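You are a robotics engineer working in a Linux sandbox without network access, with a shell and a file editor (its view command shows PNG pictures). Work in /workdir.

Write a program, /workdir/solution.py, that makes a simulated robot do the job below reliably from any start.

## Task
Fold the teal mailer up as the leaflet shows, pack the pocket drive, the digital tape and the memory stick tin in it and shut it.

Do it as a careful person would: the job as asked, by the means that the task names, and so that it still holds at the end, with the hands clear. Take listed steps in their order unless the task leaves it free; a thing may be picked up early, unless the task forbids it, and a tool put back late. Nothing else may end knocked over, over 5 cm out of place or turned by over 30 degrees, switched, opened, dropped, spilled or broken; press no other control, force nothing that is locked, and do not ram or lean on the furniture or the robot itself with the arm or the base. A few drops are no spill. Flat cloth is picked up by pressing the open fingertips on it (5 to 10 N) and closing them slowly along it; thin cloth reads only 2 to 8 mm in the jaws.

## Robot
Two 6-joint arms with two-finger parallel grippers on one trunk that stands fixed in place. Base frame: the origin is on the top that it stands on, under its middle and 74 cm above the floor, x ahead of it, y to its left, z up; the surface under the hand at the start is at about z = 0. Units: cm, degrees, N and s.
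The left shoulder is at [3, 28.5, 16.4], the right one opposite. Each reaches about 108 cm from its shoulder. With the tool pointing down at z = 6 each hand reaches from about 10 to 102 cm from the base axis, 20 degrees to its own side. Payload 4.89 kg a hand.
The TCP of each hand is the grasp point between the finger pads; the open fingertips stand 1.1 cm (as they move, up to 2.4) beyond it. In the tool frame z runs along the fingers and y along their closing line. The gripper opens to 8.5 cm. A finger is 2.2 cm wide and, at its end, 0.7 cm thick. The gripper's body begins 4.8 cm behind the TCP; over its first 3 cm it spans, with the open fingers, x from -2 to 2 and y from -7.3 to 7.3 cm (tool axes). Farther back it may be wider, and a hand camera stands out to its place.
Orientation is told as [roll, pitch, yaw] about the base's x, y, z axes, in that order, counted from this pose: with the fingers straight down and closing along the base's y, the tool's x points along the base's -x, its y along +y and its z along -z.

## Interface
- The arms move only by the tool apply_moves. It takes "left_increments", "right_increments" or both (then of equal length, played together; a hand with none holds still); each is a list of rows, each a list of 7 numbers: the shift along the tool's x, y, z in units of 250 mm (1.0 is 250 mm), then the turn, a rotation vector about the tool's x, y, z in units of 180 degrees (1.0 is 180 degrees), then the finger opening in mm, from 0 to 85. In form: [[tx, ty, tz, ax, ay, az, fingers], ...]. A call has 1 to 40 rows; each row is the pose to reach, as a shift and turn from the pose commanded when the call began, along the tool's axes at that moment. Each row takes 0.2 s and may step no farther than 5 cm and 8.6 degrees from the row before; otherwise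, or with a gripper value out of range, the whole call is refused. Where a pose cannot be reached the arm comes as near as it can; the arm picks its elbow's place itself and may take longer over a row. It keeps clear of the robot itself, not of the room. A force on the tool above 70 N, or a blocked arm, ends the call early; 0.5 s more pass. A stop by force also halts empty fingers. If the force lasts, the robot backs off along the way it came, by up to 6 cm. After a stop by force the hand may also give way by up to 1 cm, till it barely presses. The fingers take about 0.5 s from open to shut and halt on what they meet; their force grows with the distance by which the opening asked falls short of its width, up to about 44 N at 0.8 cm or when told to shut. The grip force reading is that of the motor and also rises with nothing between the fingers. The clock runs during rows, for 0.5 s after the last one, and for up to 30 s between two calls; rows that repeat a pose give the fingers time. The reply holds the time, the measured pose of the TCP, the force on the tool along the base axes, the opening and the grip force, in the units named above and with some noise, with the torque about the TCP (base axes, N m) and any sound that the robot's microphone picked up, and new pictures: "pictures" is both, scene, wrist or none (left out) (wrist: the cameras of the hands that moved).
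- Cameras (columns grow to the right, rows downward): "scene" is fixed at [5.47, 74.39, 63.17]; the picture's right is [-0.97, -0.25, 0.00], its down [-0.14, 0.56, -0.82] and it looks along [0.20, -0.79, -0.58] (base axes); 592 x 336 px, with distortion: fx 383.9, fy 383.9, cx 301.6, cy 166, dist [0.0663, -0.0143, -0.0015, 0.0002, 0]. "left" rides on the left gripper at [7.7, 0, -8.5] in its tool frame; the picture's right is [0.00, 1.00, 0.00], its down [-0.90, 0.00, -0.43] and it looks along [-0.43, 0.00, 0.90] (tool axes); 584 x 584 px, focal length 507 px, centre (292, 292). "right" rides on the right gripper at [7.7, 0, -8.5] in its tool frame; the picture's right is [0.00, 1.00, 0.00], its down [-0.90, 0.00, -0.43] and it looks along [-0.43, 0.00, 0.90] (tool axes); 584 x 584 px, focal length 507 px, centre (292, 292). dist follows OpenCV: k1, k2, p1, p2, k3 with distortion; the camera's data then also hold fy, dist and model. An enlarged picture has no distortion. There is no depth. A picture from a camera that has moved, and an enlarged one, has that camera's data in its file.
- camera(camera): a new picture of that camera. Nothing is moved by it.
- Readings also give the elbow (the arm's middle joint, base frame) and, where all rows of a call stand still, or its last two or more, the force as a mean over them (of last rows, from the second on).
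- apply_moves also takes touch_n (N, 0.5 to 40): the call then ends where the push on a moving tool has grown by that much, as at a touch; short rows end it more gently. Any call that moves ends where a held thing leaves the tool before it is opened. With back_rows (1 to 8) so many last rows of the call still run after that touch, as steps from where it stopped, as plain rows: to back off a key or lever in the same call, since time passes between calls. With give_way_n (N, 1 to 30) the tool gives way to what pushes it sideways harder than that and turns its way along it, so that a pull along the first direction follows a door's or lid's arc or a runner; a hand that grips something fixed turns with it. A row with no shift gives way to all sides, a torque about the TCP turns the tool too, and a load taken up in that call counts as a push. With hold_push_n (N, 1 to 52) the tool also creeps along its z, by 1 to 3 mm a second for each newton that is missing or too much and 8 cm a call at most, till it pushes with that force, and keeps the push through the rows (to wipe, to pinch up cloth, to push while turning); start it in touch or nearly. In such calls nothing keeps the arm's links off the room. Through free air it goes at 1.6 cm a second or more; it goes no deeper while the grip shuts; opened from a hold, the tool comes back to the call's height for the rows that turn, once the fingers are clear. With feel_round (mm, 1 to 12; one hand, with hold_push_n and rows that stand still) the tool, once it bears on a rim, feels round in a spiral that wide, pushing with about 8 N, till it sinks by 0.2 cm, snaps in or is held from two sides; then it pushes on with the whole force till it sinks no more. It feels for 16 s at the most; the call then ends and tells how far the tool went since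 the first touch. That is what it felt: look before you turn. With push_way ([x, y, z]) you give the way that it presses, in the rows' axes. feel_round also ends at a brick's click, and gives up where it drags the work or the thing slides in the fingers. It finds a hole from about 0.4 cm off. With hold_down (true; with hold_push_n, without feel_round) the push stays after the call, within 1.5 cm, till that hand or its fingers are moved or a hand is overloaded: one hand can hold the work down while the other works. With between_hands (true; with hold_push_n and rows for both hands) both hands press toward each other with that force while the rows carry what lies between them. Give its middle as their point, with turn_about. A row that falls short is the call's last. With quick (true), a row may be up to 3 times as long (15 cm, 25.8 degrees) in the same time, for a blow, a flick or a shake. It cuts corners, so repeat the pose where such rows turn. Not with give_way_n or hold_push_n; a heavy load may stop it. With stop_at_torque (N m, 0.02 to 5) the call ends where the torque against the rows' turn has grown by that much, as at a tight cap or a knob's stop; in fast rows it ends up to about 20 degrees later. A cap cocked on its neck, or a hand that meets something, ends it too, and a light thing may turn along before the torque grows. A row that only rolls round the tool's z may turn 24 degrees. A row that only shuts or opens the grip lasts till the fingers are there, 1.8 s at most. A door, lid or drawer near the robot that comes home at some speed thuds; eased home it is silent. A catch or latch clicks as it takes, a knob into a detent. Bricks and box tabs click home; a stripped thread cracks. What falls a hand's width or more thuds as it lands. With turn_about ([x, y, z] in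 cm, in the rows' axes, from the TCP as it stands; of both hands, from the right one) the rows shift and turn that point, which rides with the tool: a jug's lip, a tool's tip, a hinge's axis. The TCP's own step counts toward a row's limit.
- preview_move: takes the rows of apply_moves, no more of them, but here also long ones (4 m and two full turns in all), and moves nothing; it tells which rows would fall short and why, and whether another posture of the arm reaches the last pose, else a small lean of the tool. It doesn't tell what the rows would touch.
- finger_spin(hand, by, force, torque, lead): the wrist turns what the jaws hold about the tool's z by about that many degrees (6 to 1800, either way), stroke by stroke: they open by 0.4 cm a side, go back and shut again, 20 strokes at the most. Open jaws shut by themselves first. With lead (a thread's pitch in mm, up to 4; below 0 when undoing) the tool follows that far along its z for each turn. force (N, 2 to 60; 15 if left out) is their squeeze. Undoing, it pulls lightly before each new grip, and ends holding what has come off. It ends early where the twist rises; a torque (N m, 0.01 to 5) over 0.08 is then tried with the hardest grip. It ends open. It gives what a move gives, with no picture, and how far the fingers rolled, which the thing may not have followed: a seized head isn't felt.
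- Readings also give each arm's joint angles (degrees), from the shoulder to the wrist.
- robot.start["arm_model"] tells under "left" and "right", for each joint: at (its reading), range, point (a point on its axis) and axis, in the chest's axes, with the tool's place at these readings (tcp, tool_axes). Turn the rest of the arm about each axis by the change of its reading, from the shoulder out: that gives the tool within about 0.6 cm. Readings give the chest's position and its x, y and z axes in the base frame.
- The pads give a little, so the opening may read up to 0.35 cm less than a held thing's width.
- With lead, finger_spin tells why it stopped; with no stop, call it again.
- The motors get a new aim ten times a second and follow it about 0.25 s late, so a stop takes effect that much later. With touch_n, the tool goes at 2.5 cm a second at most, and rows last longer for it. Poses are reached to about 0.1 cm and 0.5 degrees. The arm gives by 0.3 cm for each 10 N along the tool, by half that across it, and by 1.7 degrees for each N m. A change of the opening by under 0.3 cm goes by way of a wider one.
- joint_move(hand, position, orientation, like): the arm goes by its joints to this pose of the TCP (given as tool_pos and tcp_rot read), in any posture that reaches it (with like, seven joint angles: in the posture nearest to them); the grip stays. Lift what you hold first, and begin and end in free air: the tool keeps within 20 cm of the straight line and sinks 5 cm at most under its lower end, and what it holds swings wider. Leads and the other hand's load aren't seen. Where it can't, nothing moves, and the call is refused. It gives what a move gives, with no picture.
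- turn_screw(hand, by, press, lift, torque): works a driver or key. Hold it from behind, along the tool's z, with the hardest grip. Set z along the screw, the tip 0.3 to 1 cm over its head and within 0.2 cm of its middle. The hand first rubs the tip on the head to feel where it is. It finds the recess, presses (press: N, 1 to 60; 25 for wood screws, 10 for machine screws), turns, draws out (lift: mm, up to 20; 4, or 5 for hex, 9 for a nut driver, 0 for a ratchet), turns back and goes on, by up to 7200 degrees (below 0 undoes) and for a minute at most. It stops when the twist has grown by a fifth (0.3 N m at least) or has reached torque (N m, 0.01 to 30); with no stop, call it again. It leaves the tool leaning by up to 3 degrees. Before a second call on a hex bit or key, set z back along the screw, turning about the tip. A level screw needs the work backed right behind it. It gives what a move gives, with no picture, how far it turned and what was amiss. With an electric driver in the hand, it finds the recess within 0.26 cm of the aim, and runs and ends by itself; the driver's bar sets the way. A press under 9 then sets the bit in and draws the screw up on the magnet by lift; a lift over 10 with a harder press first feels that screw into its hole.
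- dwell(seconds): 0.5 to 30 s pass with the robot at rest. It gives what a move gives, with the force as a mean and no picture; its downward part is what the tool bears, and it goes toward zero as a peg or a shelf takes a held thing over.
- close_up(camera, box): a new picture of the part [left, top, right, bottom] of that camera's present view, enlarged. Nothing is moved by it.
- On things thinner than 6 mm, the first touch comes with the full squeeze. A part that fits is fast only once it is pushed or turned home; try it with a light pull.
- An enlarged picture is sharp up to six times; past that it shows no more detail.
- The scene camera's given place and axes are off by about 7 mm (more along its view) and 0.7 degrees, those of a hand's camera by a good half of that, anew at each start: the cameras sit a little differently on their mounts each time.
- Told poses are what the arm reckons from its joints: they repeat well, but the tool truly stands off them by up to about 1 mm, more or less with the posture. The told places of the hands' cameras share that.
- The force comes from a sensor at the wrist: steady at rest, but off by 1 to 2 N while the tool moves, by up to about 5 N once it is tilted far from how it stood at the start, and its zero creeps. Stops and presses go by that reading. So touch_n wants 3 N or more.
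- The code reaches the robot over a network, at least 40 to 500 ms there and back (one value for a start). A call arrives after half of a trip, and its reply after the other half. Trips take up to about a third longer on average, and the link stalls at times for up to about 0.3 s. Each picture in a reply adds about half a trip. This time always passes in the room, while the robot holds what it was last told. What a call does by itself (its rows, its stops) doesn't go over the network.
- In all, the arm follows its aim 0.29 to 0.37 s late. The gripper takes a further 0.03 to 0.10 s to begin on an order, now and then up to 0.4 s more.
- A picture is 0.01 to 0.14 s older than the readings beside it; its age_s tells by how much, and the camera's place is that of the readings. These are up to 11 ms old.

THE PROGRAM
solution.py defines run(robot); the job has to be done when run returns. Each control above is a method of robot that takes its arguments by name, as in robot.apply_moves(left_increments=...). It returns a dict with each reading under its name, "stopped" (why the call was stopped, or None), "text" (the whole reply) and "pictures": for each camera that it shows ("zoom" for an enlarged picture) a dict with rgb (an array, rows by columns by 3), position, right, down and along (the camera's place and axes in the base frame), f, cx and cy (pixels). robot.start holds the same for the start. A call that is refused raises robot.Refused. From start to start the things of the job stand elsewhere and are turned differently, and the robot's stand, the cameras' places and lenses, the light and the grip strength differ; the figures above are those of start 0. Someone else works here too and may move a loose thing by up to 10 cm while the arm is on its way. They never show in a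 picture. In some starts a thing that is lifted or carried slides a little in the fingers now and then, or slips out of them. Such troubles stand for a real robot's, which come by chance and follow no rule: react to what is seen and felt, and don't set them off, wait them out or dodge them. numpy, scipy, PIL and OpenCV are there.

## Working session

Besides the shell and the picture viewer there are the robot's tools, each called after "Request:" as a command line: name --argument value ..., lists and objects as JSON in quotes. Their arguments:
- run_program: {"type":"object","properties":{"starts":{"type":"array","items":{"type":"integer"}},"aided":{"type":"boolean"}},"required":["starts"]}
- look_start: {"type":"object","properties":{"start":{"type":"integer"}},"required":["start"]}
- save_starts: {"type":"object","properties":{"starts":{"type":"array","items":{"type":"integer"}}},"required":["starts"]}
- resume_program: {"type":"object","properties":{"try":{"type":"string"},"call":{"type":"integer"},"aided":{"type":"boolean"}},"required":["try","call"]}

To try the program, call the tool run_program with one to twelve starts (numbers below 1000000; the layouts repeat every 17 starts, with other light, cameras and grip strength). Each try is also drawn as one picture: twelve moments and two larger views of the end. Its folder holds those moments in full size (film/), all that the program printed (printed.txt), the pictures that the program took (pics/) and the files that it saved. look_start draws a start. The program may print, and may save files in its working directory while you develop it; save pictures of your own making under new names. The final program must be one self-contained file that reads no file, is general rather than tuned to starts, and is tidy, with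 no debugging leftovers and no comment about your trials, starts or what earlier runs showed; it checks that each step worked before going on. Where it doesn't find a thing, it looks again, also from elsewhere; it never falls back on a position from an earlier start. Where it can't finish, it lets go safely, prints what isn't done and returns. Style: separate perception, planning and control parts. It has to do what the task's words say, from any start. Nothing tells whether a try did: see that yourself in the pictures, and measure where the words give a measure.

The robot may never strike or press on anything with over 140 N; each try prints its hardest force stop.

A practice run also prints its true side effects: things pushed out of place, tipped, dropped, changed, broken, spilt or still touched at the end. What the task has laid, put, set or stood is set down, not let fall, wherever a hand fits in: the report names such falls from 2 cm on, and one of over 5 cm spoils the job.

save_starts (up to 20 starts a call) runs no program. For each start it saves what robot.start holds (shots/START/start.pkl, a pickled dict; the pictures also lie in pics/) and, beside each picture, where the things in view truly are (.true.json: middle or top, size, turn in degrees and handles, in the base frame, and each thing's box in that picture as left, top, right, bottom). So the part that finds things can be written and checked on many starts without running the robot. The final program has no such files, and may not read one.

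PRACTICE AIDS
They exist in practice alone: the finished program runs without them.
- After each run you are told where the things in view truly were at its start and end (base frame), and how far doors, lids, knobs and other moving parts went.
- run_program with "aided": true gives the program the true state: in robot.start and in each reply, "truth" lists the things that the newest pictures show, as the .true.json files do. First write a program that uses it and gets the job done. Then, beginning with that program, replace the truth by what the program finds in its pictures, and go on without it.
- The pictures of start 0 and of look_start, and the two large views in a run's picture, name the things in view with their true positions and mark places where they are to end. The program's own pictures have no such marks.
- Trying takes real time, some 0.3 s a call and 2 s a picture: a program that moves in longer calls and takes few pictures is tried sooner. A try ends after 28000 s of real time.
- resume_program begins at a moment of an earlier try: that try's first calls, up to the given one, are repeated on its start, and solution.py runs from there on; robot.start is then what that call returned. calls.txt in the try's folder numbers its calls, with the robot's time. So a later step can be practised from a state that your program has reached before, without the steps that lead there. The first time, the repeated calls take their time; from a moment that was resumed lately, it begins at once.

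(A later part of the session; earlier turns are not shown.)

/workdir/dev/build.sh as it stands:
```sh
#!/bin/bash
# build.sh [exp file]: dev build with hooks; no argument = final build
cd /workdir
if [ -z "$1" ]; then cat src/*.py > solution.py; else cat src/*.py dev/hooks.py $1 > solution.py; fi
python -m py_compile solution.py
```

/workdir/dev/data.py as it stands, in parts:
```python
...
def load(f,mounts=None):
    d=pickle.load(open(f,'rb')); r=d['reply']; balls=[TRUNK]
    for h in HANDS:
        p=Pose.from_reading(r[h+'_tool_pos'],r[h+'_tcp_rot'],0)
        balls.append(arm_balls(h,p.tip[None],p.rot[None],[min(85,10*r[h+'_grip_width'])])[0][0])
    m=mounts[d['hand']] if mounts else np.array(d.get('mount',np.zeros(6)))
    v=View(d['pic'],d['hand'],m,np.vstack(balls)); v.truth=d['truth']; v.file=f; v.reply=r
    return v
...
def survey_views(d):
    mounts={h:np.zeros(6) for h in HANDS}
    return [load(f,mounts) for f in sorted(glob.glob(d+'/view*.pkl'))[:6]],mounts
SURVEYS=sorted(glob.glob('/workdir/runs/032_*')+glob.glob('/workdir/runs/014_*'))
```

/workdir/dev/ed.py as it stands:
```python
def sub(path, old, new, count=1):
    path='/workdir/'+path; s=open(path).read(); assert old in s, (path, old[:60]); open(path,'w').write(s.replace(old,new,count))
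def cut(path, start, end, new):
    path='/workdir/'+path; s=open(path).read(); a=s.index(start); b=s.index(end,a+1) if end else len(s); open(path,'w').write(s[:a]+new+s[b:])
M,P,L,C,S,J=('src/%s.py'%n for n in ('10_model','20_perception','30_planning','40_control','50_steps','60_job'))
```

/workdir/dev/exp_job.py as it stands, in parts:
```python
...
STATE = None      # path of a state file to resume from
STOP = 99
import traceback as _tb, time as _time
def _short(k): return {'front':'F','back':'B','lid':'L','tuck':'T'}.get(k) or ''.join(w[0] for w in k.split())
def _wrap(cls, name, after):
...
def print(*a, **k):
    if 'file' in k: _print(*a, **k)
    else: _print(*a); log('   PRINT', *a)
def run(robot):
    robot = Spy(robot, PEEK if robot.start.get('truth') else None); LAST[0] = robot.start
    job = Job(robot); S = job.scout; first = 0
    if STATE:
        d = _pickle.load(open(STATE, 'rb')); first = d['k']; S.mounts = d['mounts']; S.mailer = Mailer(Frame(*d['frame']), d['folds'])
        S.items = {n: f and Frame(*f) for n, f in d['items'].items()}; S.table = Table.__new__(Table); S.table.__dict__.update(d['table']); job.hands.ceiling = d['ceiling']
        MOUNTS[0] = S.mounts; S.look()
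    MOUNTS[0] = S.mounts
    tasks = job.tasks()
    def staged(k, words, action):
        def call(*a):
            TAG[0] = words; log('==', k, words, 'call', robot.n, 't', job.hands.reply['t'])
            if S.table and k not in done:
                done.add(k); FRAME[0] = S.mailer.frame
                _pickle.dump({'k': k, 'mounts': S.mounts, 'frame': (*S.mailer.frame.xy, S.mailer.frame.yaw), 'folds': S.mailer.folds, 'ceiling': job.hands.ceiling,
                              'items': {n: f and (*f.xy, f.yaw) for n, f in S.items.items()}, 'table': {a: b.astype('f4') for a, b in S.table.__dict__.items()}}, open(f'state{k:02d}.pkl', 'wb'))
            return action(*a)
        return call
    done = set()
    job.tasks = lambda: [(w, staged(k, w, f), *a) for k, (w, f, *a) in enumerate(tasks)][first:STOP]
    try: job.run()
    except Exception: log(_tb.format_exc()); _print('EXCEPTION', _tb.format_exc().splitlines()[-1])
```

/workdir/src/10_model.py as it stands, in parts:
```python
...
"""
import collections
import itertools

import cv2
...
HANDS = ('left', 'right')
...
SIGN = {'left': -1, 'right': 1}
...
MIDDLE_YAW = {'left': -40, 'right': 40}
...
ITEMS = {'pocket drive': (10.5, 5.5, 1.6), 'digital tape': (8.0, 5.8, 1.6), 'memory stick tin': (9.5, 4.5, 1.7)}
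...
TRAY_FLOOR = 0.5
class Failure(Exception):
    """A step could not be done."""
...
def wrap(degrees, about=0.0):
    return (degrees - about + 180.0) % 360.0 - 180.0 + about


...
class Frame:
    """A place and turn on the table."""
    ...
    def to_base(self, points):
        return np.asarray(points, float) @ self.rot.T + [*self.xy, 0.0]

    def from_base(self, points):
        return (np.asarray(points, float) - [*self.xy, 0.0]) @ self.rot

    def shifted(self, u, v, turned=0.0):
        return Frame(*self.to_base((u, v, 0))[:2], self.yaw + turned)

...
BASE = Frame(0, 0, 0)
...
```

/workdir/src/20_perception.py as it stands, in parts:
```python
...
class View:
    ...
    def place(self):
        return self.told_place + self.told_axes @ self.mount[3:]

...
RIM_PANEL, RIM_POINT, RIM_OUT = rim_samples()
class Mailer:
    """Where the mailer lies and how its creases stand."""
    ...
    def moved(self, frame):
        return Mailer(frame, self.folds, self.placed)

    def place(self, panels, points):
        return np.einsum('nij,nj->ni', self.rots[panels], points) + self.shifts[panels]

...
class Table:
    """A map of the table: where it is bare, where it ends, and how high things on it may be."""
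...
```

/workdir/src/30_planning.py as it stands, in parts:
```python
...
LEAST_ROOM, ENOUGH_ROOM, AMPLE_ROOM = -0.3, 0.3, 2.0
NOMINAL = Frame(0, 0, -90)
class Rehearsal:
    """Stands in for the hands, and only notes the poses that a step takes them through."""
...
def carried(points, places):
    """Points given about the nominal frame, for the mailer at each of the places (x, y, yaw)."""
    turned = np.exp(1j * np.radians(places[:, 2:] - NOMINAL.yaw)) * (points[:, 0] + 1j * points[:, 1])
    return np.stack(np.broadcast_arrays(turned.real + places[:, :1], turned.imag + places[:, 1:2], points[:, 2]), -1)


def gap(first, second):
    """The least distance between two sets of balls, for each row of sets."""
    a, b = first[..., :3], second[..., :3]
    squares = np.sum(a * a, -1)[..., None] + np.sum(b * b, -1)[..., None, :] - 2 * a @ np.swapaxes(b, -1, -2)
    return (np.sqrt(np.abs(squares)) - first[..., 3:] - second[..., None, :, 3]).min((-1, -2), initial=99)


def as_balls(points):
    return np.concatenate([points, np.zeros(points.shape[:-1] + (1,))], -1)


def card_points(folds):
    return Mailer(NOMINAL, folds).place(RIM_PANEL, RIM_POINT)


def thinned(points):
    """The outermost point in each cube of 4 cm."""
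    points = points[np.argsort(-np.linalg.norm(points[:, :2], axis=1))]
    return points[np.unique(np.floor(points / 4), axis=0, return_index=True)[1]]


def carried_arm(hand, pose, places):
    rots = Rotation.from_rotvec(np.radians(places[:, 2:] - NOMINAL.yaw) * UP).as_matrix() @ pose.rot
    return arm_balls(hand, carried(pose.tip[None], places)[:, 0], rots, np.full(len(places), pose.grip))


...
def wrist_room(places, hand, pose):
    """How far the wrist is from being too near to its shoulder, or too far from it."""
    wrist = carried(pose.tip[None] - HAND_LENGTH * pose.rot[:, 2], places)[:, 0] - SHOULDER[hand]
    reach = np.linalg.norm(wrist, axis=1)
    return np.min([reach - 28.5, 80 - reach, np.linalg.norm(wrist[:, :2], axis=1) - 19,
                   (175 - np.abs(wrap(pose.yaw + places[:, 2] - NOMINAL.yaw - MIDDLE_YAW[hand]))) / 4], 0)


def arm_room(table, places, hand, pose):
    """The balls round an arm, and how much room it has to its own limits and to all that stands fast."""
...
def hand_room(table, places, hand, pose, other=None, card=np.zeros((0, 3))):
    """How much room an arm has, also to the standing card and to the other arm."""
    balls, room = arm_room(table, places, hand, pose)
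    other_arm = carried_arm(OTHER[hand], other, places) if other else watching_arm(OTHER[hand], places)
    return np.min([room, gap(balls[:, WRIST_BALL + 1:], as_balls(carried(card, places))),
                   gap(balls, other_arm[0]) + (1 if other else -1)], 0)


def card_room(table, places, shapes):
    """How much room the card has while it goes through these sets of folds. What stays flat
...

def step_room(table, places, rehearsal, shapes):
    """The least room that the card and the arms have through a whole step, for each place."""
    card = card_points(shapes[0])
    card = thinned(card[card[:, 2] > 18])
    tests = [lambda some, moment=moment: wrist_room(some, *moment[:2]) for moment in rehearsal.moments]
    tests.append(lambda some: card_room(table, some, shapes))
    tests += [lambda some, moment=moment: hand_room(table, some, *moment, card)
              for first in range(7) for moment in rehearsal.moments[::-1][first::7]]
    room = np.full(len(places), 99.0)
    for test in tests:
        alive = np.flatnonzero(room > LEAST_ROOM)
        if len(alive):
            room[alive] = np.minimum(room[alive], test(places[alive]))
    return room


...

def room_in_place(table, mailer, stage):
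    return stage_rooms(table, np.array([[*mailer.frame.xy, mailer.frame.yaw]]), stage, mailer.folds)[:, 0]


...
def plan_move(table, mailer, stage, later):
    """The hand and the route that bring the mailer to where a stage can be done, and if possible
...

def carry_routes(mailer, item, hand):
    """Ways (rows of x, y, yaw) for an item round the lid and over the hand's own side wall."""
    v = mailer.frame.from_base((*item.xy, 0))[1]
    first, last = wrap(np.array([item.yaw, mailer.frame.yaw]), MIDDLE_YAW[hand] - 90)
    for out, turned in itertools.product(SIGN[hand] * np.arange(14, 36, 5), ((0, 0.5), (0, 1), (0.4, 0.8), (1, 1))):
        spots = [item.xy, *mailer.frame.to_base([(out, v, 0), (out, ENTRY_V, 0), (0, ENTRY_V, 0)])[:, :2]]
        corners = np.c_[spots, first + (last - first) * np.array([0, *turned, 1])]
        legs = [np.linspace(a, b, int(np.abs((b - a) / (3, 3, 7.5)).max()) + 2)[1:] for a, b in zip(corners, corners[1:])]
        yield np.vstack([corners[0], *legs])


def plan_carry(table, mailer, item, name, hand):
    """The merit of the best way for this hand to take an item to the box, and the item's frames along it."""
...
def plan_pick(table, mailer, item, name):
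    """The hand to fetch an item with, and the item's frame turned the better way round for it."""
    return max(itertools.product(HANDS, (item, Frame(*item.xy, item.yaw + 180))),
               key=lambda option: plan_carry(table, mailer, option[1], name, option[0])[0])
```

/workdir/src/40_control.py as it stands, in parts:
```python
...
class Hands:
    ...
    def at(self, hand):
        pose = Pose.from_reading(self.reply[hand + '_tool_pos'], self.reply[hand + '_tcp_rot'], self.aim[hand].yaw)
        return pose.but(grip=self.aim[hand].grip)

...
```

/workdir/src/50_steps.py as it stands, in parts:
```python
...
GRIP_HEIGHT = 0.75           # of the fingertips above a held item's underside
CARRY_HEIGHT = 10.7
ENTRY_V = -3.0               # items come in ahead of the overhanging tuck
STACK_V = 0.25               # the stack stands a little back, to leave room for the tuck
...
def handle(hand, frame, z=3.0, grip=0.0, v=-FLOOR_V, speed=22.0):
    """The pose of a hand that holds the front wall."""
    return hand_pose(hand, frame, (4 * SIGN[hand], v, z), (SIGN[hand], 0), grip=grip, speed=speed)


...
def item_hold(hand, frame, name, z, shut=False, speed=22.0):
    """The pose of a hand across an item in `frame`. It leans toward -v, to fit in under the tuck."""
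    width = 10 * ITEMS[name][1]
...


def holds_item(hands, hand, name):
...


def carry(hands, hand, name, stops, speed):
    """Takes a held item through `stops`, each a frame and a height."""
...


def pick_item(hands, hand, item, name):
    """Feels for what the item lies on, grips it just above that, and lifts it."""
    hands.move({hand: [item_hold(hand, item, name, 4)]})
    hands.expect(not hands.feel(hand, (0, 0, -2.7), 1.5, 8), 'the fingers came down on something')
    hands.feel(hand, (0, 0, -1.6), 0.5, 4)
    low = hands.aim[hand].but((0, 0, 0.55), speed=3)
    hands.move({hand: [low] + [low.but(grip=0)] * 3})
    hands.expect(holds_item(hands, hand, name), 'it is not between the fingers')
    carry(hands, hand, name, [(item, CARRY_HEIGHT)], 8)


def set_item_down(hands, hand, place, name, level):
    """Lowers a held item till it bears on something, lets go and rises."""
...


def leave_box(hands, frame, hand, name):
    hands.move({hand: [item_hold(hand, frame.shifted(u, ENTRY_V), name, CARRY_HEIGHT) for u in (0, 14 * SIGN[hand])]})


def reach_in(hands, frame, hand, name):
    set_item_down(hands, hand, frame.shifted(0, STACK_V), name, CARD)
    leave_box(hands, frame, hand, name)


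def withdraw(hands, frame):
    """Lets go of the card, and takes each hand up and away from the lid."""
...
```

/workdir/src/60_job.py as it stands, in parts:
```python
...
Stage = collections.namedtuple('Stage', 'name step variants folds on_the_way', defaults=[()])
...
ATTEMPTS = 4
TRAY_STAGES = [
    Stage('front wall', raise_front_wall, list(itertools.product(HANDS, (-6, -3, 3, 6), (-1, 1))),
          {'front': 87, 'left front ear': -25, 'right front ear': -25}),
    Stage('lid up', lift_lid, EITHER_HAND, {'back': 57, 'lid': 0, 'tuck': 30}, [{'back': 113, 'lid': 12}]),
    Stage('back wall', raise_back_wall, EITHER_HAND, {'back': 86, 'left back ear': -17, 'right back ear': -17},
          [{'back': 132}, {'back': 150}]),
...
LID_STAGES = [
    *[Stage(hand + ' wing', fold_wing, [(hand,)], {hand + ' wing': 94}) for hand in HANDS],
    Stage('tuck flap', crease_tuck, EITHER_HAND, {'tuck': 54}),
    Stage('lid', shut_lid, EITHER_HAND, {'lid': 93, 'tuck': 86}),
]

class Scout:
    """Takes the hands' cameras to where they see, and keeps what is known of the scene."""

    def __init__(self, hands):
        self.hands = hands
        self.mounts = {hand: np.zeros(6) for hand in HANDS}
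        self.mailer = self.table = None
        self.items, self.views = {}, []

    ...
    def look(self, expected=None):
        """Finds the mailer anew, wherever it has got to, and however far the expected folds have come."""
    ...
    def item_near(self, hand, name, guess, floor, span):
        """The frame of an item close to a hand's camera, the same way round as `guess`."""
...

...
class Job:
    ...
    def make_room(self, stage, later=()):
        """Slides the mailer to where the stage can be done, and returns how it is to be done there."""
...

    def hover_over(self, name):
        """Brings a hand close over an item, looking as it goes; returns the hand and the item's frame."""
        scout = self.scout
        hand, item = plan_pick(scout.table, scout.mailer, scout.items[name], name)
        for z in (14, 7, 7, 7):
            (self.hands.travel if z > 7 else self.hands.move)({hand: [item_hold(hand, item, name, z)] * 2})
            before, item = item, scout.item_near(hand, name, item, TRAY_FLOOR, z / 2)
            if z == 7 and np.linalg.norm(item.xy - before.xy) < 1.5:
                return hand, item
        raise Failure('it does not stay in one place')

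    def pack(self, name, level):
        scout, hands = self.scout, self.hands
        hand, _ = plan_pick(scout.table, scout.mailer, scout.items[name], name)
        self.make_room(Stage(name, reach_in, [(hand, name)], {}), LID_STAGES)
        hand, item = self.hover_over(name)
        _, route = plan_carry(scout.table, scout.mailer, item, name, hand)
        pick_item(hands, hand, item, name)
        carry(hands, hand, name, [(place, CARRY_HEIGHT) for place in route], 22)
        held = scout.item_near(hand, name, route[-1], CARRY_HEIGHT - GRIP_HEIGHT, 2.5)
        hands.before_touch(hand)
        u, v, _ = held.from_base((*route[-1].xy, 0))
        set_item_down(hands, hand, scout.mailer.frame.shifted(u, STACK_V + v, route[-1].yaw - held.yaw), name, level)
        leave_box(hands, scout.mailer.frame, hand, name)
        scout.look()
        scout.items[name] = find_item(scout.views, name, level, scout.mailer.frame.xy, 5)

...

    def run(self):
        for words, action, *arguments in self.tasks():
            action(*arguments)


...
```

```bash
cd /workdir && cat > dev/plan_test.py <<'EOF'
import sys; sys.path.insert(0,'dev')
from data import *
import os
def table_of(d):
    vs,mounts=survey_views(d); m,xy,yaw=pickle.load(open(d+'/cal.pkl','rb'))
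    for h in HANDS: mounts[h][:]=m[h]
    M=Mailer(Frame(*xy,yaw),{}); its=[Frame(*vs[-1].truth[n]['centre'][:2],vs[-1].truth[n]['yaw']+90) for n in ITEMS]
    return Table(vs,M,its),M,its
def stage(tb,M,st,later):
    t=time.time(); after={**M.folds,**st.folds}
    try:
        hand,route=(None,None) if room_in_place(tb,M,st).max()>ENOUGH_ROOM else plan_move(tb,M,st,later)
        F=route[-1] if route else M.frame; var=st.variants[room_in_place(tb,M.moved(F),st).argmax()]
        r=room_in_place(tb,M.moved(F),st).max()
        txt=f"{[v for v in var if not callable(v)]} room {r:.1f}"
        if route:
            P=np.array([[*f.xy,f.yaw] for f in route]); txt+=f" by {hand} to {F.xy} {wrap(F.yaw):.0f} card {card_room(tb,P,[M.folds]).min():.1f}"+(f" hand {hand_room(tb,P,hand,handle(hand,NOMINAL)).min():.1f}" if hand else '')
    except Failure as e: txt=str(e); F=M.frame
    if route or os.environ.get('V'): print('  ',st.name,txt,f'{time.time()-t:.0f}s')
    return Mailer(F,after)
if __name__=='__main__':
  for d in [d for d in SURVEYS if not sys.argv[1:] or d.split('start')[-1] in sys.argv[1:]]:
    tb,M,its=table_of(d); print(d[-11:],M.frame.xy,round(M.frame.yaw)); ALL=TRAY_STAGES+LID_STAGES
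    for k,st in enumerate(ALL):
        if st is LID_STAGES[0]:
            for n,it in zip(ITEMS,its):
                hand,_=plan_pick(tb,M,it,n); M=stage(tb,M,Stage(n,reach_in,[(hand,n)],{}),LID_STAGES); t=time.time()
                h,f=plan_pick(tb,M,it,n); m,route=plan_carry(tb,M,f,n,h); print('     ',n,hand,h,f'merit {m:.1f} n={len(route)} yaw {route[0].yaw:.0f}->{route[-1].yaw:.0f} {time.time()-t:.1f}s')
        M=stage(tb,M,st,ALL[k+1:])
EOF
(python dev/plan_test.py 0 13 3 > tmp/a.txt 2>&1 & python dev/plan_test.py 7 10 2 > tmp/b.txt 2>&1; wait); cat tmp/a.txt tmp/b.txt
```

```text
/032_start0 [22.08 10.39] 161
   lid up ['left'] room 1.2 by right to [20.5 10.5] -108 card 1.7 hand -0.1 3s
   back wall ['left'] room 1.6 by left to [37.  13.5] -144 card 1.6 hand 2.1 5s
   right side wall ['right'] room 0.5 by left to [25.  -4.5] -156 card 1.6 hand 9.4 5s
      pocket drive left left merit 3.3 n=19 yaw -125->-156 0.3s
      digital tape left left merit -1.8 n=23 yaw -125->-156 0.4s
   memory stick tin ['right', 'memory stick tin'] room 2.8 by left to [28. -3.] -90 card 3.9 hand 6.2 7s
      memory stick tin right right merit -1.1 n=36 yaw 55->-90 0.3s
032_start13 [17.7   6.22] 133
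   lid up ['left'] room 1.2 by right to [20.5 10.5] -114 card 1.7 hand 1.1 3s
   back wall ['right'] room 1.5 by left to [23.5  3. ] -126 card 2.1 hand 2.0 4s
   right ears ['right'] room 1.6 by left to [31. 12.] -90 card 1.6 hand 6.2 4s
   left side wall ['left'] room 2.6 by left to [23.5 -4.5] -108 card 1.6 hand 5.1 5s
      pocket drive left left merit 0.5 n=28 yaw -145->-108 0.4s
      digital tape right right merit -0.5 n=25 yaw -145->-108 0.3s
      memory stick tin right right merit -0.0 n=20 yaw -145->-108 0.3s
   right wing ['right'] room 1.9 by left to [28.  0.] -90 card 2.7 hand 5.1 8s
/032_start3 [15.06 -7.01] -110
   front wall ['right', 3, -1] room 1.4 by None to [ 19.  -10.5] -90 card 1.0 14s
   lid up ['left'] room 0.4 by left to [ 20.5 -12. ] -60 card 1.4 hand 1.1 2s
   back wall ['right'] room 1.5 by left to [25. -9.] -102 card 2.1 hand 1.6 3s
   right ears ['right'] room 1.3 by left to [38.5 -1.5] -96 card 2.4 hand 6.0 4s
   left side wall ['left'] room 1.7 by left to [ 35.5 -10.5] -102 card 3.5 hand 13.1 5s
      pocket drive left left merit 1.8 n=23 yaw 1->-102 0.4s
      digital tape left left merit 3.5 n=20 yaw 1->-102 0.4s
      memory stick tin left left merit 3.5 n=19 yaw 1->-102 0.3s
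   lid ['right'] room 2.2 by left to [ 26.5 -10.5] -90 card 7.5 hand 7.7 8s
/014_start7 [ 19.59 -12.71] -78
   lid up ['left'] room 0.6 by left to [ 22. -12.] -54 card 0.6 hand 1.4 2s
   back wall ['right'] room 2.0 by left to [25.  -7.5] -108 card 2.0 hand 2.7 3s
   right ears ['right'] room 1.2 by left to [38.5 -1.5] -96 card 2.0 hand 6.4 3s
   left side wall ['left'] room 1.8 by left to [ 37.  -10.5] -84 card 3.0 hand 13.4 4s
      pocket drive left left merit 2.7 n=23 yaw 6->-84 0.4s
      digital tape left left merit 3.5 n=19 yaw 6->-84 0.3s
      memory stick tin left left merit 3.5 n=19 yaw 6->-84 0.4s
   lid ['right'] room 1.9 by left to [ 28.  -10.5] -84 card 7.0 hand 9.3 7s
032_start10 [ 19.56 -13.21] -55
   front wall ['right', -6, -1] room 1.4 by None to [ 17.5 -16.5] -78 card 1.5 11s
   lid up ['left'] room 0.6 by left to [ 22. -12.] -54 card 0.6 hand 1.6 2s
   back wall ['right'] room 1.9 by left to [25. -9.] -114 card 2.5 hand 2.7 4s
   right ears ['right'] room 0.8 by left to [37.  0.] -96 card 1.5 hand 7.2 3s
   right side wall ['right'] room 1.9 by left to [ 35.5 -10.5] -90 card 2.0 hand 11.7 4s
      pocket drive left left merit 2.2 n=22 yaw -1->-90 0.4s
      digital tape left left merit 3.5 n=20 yaw -1->-90 0.4s
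      memory stick tin left left merit 3.5 n=19 yaw -1->-90 0.4s
   lid ['right'] room 2.1 by left to [ 26.5 -10.5] -90 card 7.5 hand 7.7 8s
/032_start2 [28.61  5.12] 122
   lid up ['left'] room 0.9 by right to [25.  9.] -108 card 0.6 hand 2.0 4s
   left ears ['left'] room 2.0 by left to [37.  9.] -96 card 3.4 hand 5.1 7s
   left side wall ['left'] room 2.6 by left to [32.5 -1.5] -96 card 3.4 hand 11.8 8s
      pocket drive right right merit 0.3 n=31 yaw 43->-96 0.4s
      digital tape right right merit 0.4 n=21 yaw -137->-96 0.4s
      memory stick tin right right merit -1.0 n=34 yaw 43->-96 0.4s
```

```bash
cd /workdir && cat > tmp/cw.py <<'EOF'
import sys; sys.path.insert(0,'dev')
from plan_test import *
folds={}
for st in TRAY_STAGES: folds.update(st.folds)
for n0,F in ((0,(28,-3,-90)),(13,(23.5,-4.5,-108)),(2,(32.5,-1.5,-96))):
    tb,M,its=table_of(f'/workdir/runs/032_start{n0}'); M=Mailer(Frame(*F),folds)
    card = as_balls(M.place(RIM_PANEL, RIM_POINT)); tall=card[card[:,2]>9]; ends=np.array([(-2.5, 0, CARRY_HEIGHT), (2.5, 0, CARRY_HEIGHT)])
    for n,it in zip(ITEMS,its):
      print(n0,n,it.xy,M.frame.from_base((*it.xy,0))[:2])
      for h in HANDS:
        for f in (it,Frame(*it.xy,it.yaw+180)):
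            m,route=plan_carry(tb,M,f,n,h); R=np.array([[*r.xy,r.yaw] for r in route])
            low, high = (item_hold(h, NOMINAL, n, z) for z in (1, CARRY_HEIGHT))
            b,r=arm_room(tb,R,h,high); g=gap(b,tall); e=gap(as_balls(carried(ends,R)),tall)
            if m>-4: print('   ',h,round(R[0,2]),f'merit {m:.1f} arm {r.min():.1f}@{r.argmin()} tall {g.min():.1f}@{g.argmin()} item {e.min():.1f}@{e.argmin()}/{len(R)} wrist {wrist_room(R[:1],h,low)[0]:.1f} low {gap(carried_arm(h,low,R[:1])[0],card)[0]:.1f}')
EOF
python tmp/cw.py
```

```text
0 pocket drive [ 56.3 -11.6] [ 8.6 28.3]
    left -125 merit -0.2 arm -0.3@22 tall 2.8@1 item 7.4@26/32 wrist 17.7 low -1.1
    right -125 merit -1.3 arm -1.9@17 tall 1.3@10 item 7.4@23/27 wrist 24.4 low -1.4
    right 55 merit -1.7 arm -1.1@31 tall -1.2@27 item 4.9@28/39 wrist 15.0 low 18.8
0 digital tape [ 51.3 -18.6] [15.6 23.3]
    right -125 merit -1.3 arm -1.9@12 tall 0.7@5 item 7.4@18/22 wrist 18.8 low -0.4
    right 55 merit -1.5 arm -1.1@29 tall -1.1@25 item 4.8@25/37 wrist 17.5 low 15.8
0 memory stick tin [ 46.5 -25.5] [22.5 18.5]
    right -125 merit -1.3 arm -1.8@9 tall -0.7@0 item 7.4@15/19 wrist 10.8 low 0.9
    right 55 merit -1.1 arm -1.0@28 tall -0.7@23 item 4.8@25/36 wrist 17.5 low 13.8
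13 pocket drive [ 53.3 -15.2] [ 0.97 31.65]
    left -145 merit 0.5 arm -0.6@19 tall 2.9@15 item 7.4@24/28 wrist 17.2 low 1.3
    right -145 merit -0.1 arm -0.7@17 tall 1.0@12 item 7.4@23/28 wrist 20.0 low 3.8
    right 35 merit -1.1 arm -0.4@28 tall -0.9@27 item 4.8@27/39 wrist 22.5 low 13.6
13 digital tape [ 46.3 -20.2] [ 7.89 26.54]
    left -145 merit -2.6 arm -0.6@21 tall 1.0@1 item 7.4@26/30 wrist 17.4 low -3.4
    right -145 merit -0.5 arm -0.6@14 tall 0.7@9 item 7.4@20/25 wrist 18.1 low -1.0
    right 35 merit -1.4 arm -0.4@27 tall -1.0@26 item 4.8@26/38 wrist 20.8 low 13.1
13 memory stick tin [ 39.5 -25. ] [14.55 21.55]
    left -145 merit -3.7 arm -0.5@21 tall -0.7@0 item 7.4@26/30 wrist 16.5 low -3.9
    right -145 merit -0.0 arm -0.3@4 tall 0.5@4 item 7.4@15/20 wrist 10.1 low 1.0
    right 35 merit -2.1 arm -1.1@11 tall -1.3@24 item 4.8@24/36 wrist 13.3 low 12.1
2 pocket drive [ 58.5 -13.4] [ 9.12 27.1 ]
    left -137 merit -1.3 arm 0.3@21 tall 1.9@1 item 7.4@26/30 wrist 15.2 low -2.2
    right -137 merit -0.0 arm -0.4@15 tall 1.8@11 item 7.4@20/24 wrist 21.5 low -1.1
    right 43 merit 0.3 arm 0.6@20 tall 1.7@15 item 3.4@18/31 wrist 15.7 low 17.2
2 digital tape [ 52.3 -19.3] [15.63 21.55]
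    left -137 merit -2.8 arm 0.3@23 tall -0.9@1 item 7.4@28/32 wrist 14.6 low -3.1
    right -137 merit 0.4 arm -0.5@12 tall 1.2@2 item 7.4@17/21 wrist 21.5 low -0.2
    right 43 merit -0.2 arm 0.2@17 tall 2.5@11 item 3.0@14/29 wrist 20.5 low 13.8
2 memory stick tin [ 46.2 -25.1] [22.04 16.09]
    left -137 merit -4.0 arm 0.3@23 tall -1.5@1 item 6.8@12/32 wrist 13.1 low -3.8
    right -137 merit -1.4 arm 1.7@8 tall -1.5@0 item 7.4@12/17 wrist 13.3 low -0.6
    right 43 merit -1.0 arm 1.6@10 tall -0.8@22 item 4.8@23/34 wrist 20.5 low 11.6
```

```bash
cd /workdir && python - <<'EOF'
import sys; sys.path.insert(0,'dev')
from ed import *
cut(L,'def carry_routes',None,'''def carry_route(frame, item, hand):
    """An item's frames on its way from where it lies to over the box."""
    start, beside = carry_ends(np.array([[*frame.xy, frame.yaw]]), hand, item)
    count = int(np.abs((beside - start) / (3, 3, 7.5)).max()) + 2
    return [Frame(*place) for place in np.linspace(start[0], beside[0], count)] + [frame.shifted(0, ENTRY_V)]


''')
cut(L,'def step_room','def room_in_place','''def carry_ends(places, hand, item):
    """The place of an item where it lies, and where it comes beside the mailer."""
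    beside = carried(NOMINAL.to_base([(SIGN[hand] * ENTRY_U, ENTRY_V, 0)]), places)[:, 0, :2]
    first, last = (wrap(yaw, MIDDLE_YAW[hand] - 90) for yaw in (item.yaw, places[:, 2]))
    return np.array([[*item.xy, first]]), np.c_[beside, last]


def carry_room(table, places, folds, part, hand, name, item):
    """The room of an arm at that part of its way from an item to the mailer."""
    start, beside = carry_ends(places, hand, item)
    pose = item_hold(hand, NOMINAL, name, CARRY_HEIGHT)
    balls, room = arm_room(table, start + part * (beside - start), hand, pose)
    card = card_points(folds)
    tall = as_balls(carried(thinned(card[card[:, 2] > 9]), places))
    rooms = [room, gap(balls, tall) - 1, gap(balls[:, :1], tall) - 5]
    if part == 0:
        pose = item_hold(hand, NOMINAL, name, 1)
        rooms += [wrist_room(start, hand, pose) + 1, gap(carried_arm(hand, pose, start)[0], as_balls(carried(thinned(card), places))) - 1]
    return np.min(np.broadcast_arrays(*rooms), 0)


def step_room(table, places, stage, variant, shapes):
    """The least room that the card and the arms have through a whole step, for each place."""
    card, moments = card_points(shapes[0]), Rehearsal(stage.step, *variant).moments
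    card = thinned(card[card[:, 2] > 18])
    tests = [lambda some, moment=moment: wrist_room(some, *moment[:2]) for moment in moments]
    tests.append(lambda some: card_room(table, some, shapes))
    if stage.step is reach_in:
        tests += [lambda some, part=part: carry_room(table, some, shapes[0], part, *variant) for part in np.linspace(0, 1, 9)]
    tests += [lambda some, moment=moment: hand_room(table, some, *moment, card)
              for first in range(7) for moment in moments[::-1][first::7]]
    room = np.full(len(places), 99.0)
    for test in tests:
        alive = np.flatnonzero(room > LEAST_ROOM)
        if len(alive):
            room[alive] = np.minimum(room[alive], test(places[alive]))
    return room


def stage_rooms(table, places, stage, before):
    """The room for each variant of a stage (rows) at each place (columns)."""
    shapes = [before] + [{**before, **stage.folds, **folds} for folds in ({}, *stage.on_the_way)]
    return np.array([step_room(table, places, stage, variant, shapes) for variant in stage.variants])


''')
sub(S,"ENTRY_V = -3.0               # items come in ahead","ENTRY_U, ENTRY_V = 16, -3    # items come in from the side, ahead")
sub(S,"(0, 14 * SIGN[hand])","(0, ENTRY_U * SIGN[hand])")
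sub(S,"def reach_in(hands, frame, hand, name):","def reach_in(hands, frame, hand, name, _):")
sub(J,'''class Scout:''','''def packing(name, item):
    """The stage in which either hand takes an item, either way round."""
    return Stage(name, reach_in, [(hand, name, item.shifted(0, 0, turned)) for hand in HANDS for turned in (0, 180)], {})


class Scout:''')
cut(J,'    def hover_over','        pick_item(','''    def hover_over(self, hand, name, item):
        """Brings a hand close over an item, looking as it goes, and returns the item's frame."""
        for z in (14, 7, 7, 7):
            (self.hands.travel if z > 7 else self.hands.move)({hand: [item_hold(hand, item, name, z)] * 2})
            before, item = item, self.scout.item_near(hand, name, item, TRAY_FLOOR, z / 2)
            if z == 7 and np.linalg.norm(item.xy - before.xy) < 1.5:
                return item
        raise Failure('it does not stay in one place')

    def pack(self, name, level):
        scout, hands = self.scout, self.hands
        stage, *later = [packing(each, scout.items[each]) for each in list(ITEMS)[list(ITEMS).index(name):] if scout.items[each]]
        hand, _, item = self.make_room(stage, later + LID_STAGES)
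        item = self.hover_over(hand, name, item)
        route = carry_route(scout.mailer.frame, item, hand)
''')
cut('dev/plan_test.py','            for n,it in zip','        M=stage(tb,M,st,ALL','''            ps=[packing(n,it) for n,it in zip(ITEMS,its)]; os.environ['V']='1'
            for j,p in enumerate(ps): M=stage(tb,M,p,ps[j+1:]+LID_STAGES)
            os.environ['V']=''
''')
sub('dev/plan_test.py','if not callable(v)]','if isinstance(v,(str,int))]')
sub('dev/exp_job.py','if not callable(v)]','if isinstance(v,(str,int))]')
EOF
(python dev/plan_test.py 0 13 3 > tmp/a.txt 2>&1 & python dev/plan_test.py 7 6 2 > tmp/b.txt 2>&1; wait); cat tmp/a.txt tmp/b.txt | grep -v "lid up\|back wall\|ears\|front wall"
```

```text
/032_start0 [22.08 10.39] 161
   right side wall ['right'] room 0.5 by left to [25.  -4.5] -156 card 1.6 hand 9.4 5s
   pocket drive ['right', 'pocket drive'] room 1.8 by left to [35.5 12. ] -84 card 3.7 hand 9.0 37s
   digital tape ['right', 'digital tape'] room 3.7 0s
   memory stick tin ['right', 'memory stick tin'] room 3.7 0s
032_start13 [17.7   6.22] 133
   left side wall ['left'] room 2.6 by left to [23.5 -4.5] -108 card 1.6 hand 5.1 5s
   pocket drive ['right', 'pocket drive'] room 1.8 by left to [32.5  7.5] -84 card 3.7 hand 5.1 31s
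   digital tape ['right', 'digital tape'] room 3.7 0s
   memory stick tin ['right', 'memory stick tin'] room 3.7 0s
/032_start3 [15.06 -7.01] -110
   left side wall ['left'] room 1.7 by left to [ 35.5 -10.5] -102 card 3.5 hand 13.1 5s
   pocket drive ['left', 'pocket drive'] room 1.4 0s
   digital tape ['left', 'digital tape'] room 3.2 0s
   memory stick tin ['left', 'memory stick tin'] room 4.0 0s
   lid ['right'] room 2.2 by left to [ 26.5 -10.5] -90 card 7.5 hand 7.7 9s
/014_start6 [23.5   9.37] 139
   right side wall ['right'] room 0.5 by left to [25.  -4.5] -156 card 1.6 hand 9.4 5s
   pocket drive ['right', 'pocket drive'] room 2.0 by left to [35.5 12. ] -84 card 3.7 hand 9.0 38s
   digital tape ['right', 'digital tape'] room 3.7 0s
   memory stick tin ['right', 'memory stick tin'] room 3.7 0s
/014_start7 [ 19.59 -12.71] -78
   left side wall ['left'] room 1.8 by left to [ 37.  -10.5] -84 card 3.0 hand 13.4 5s
   pocket drive ['left', 'pocket drive'] room 2.3 0s
   digital tape ['left', 'digital tape'] room 3.5 0s
   memory stick tin ['left', 'memory stick tin'] room 4.0 0s
   lid ['right'] room 1.9 by left to [ 28.  -10.5] -84 card 7.0 hand 9.3 8s
/032_start2 [28.61  5.12] 122
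   left side wall ['left'] room 2.6 by left to [32.5 -1.5] -96 card 3.4 hand 11.8 7s
   pocket drive ['right', 'pocket drive'] room 1.9 by left to [35.5  7.5] -78 card 3.4 hand 12.8 43s
   digital tape ['right', 'digital tape'] room 3.8 0s
   memory stick tin ['right', 'memory stick tin'] room 5.2 0s
```

```bash
cd /workdir && python - <<'EOF'
import sys; sys.path.insert(0,'dev')
from ed import *
cut(J,'    def run(self):','def run(robot)','''    def succeeds(self, words, action, *arguments):
        """Tries a task a few times. After a mishap the hands let go, and the next try begins with a new look."""
        for attempt in range(ATTEMPTS):
            try:
                if attempt and self.scout.table:
                    self.scout.look()
                action(*arguments)
                return True
            except Failure as trouble:
                print(f'Trying to {words}: {trouble}.')
                with contextlib.suppress(Failure):
                    withdraw(self.hands, self.scout.mailer.frame if self.scout.mailer else BASE)
        return False

    def run(self):
        tasks = self.tasks()
        while tasks and self.succeeds(*tasks[0]):
            tasks.pop(0)
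        print('Not done: ' + ', '.join(task[0] for task in tasks) + '.' if tasks else 'The mailer is packed and shut.')


''')
sub(M,'import collections\n','import collections\nimport contextlib\n')
cut(J,'        pick_item(hands','        u, v, _ = held','''        pick_item(hands, hand, item, name)
        try:
            carry(hands, hand, name, [(place, CARRY_HEIGHT) for place in route], 18)
            held = scout.item_near(hand, name, route[-1], CARRY_HEIGHT - GRIP_HEIGHT, 2.5)
            hands.before_touch(hand)
        except Failure:
            if holds_item(hands, hand, name):
                put_back(hands, hand, name, route)
                scout.items[name] = item
            raise
''')
sub(S,'def leave_box','''def put_back(hands, hand, name, route):
    nearest = np.argmin([np.linalg.norm(place.xy - hands.at(hand).tip[:2]) for place in route])
    carry(hands, hand, name, [(place, CARRY_HEIGHT) for place in route[nearest::-1]], 18)
    set_item_down(hands, hand, route[0], name, TRAY_FLOOR)


def leave_box''')
sub('dev/exp_job.py','STOP = 99\n','STOP = 99\nATTEMPTS = 2\n')
EOF
dev/build.sh dev/exp_job.py
```

```text
(no output)
```

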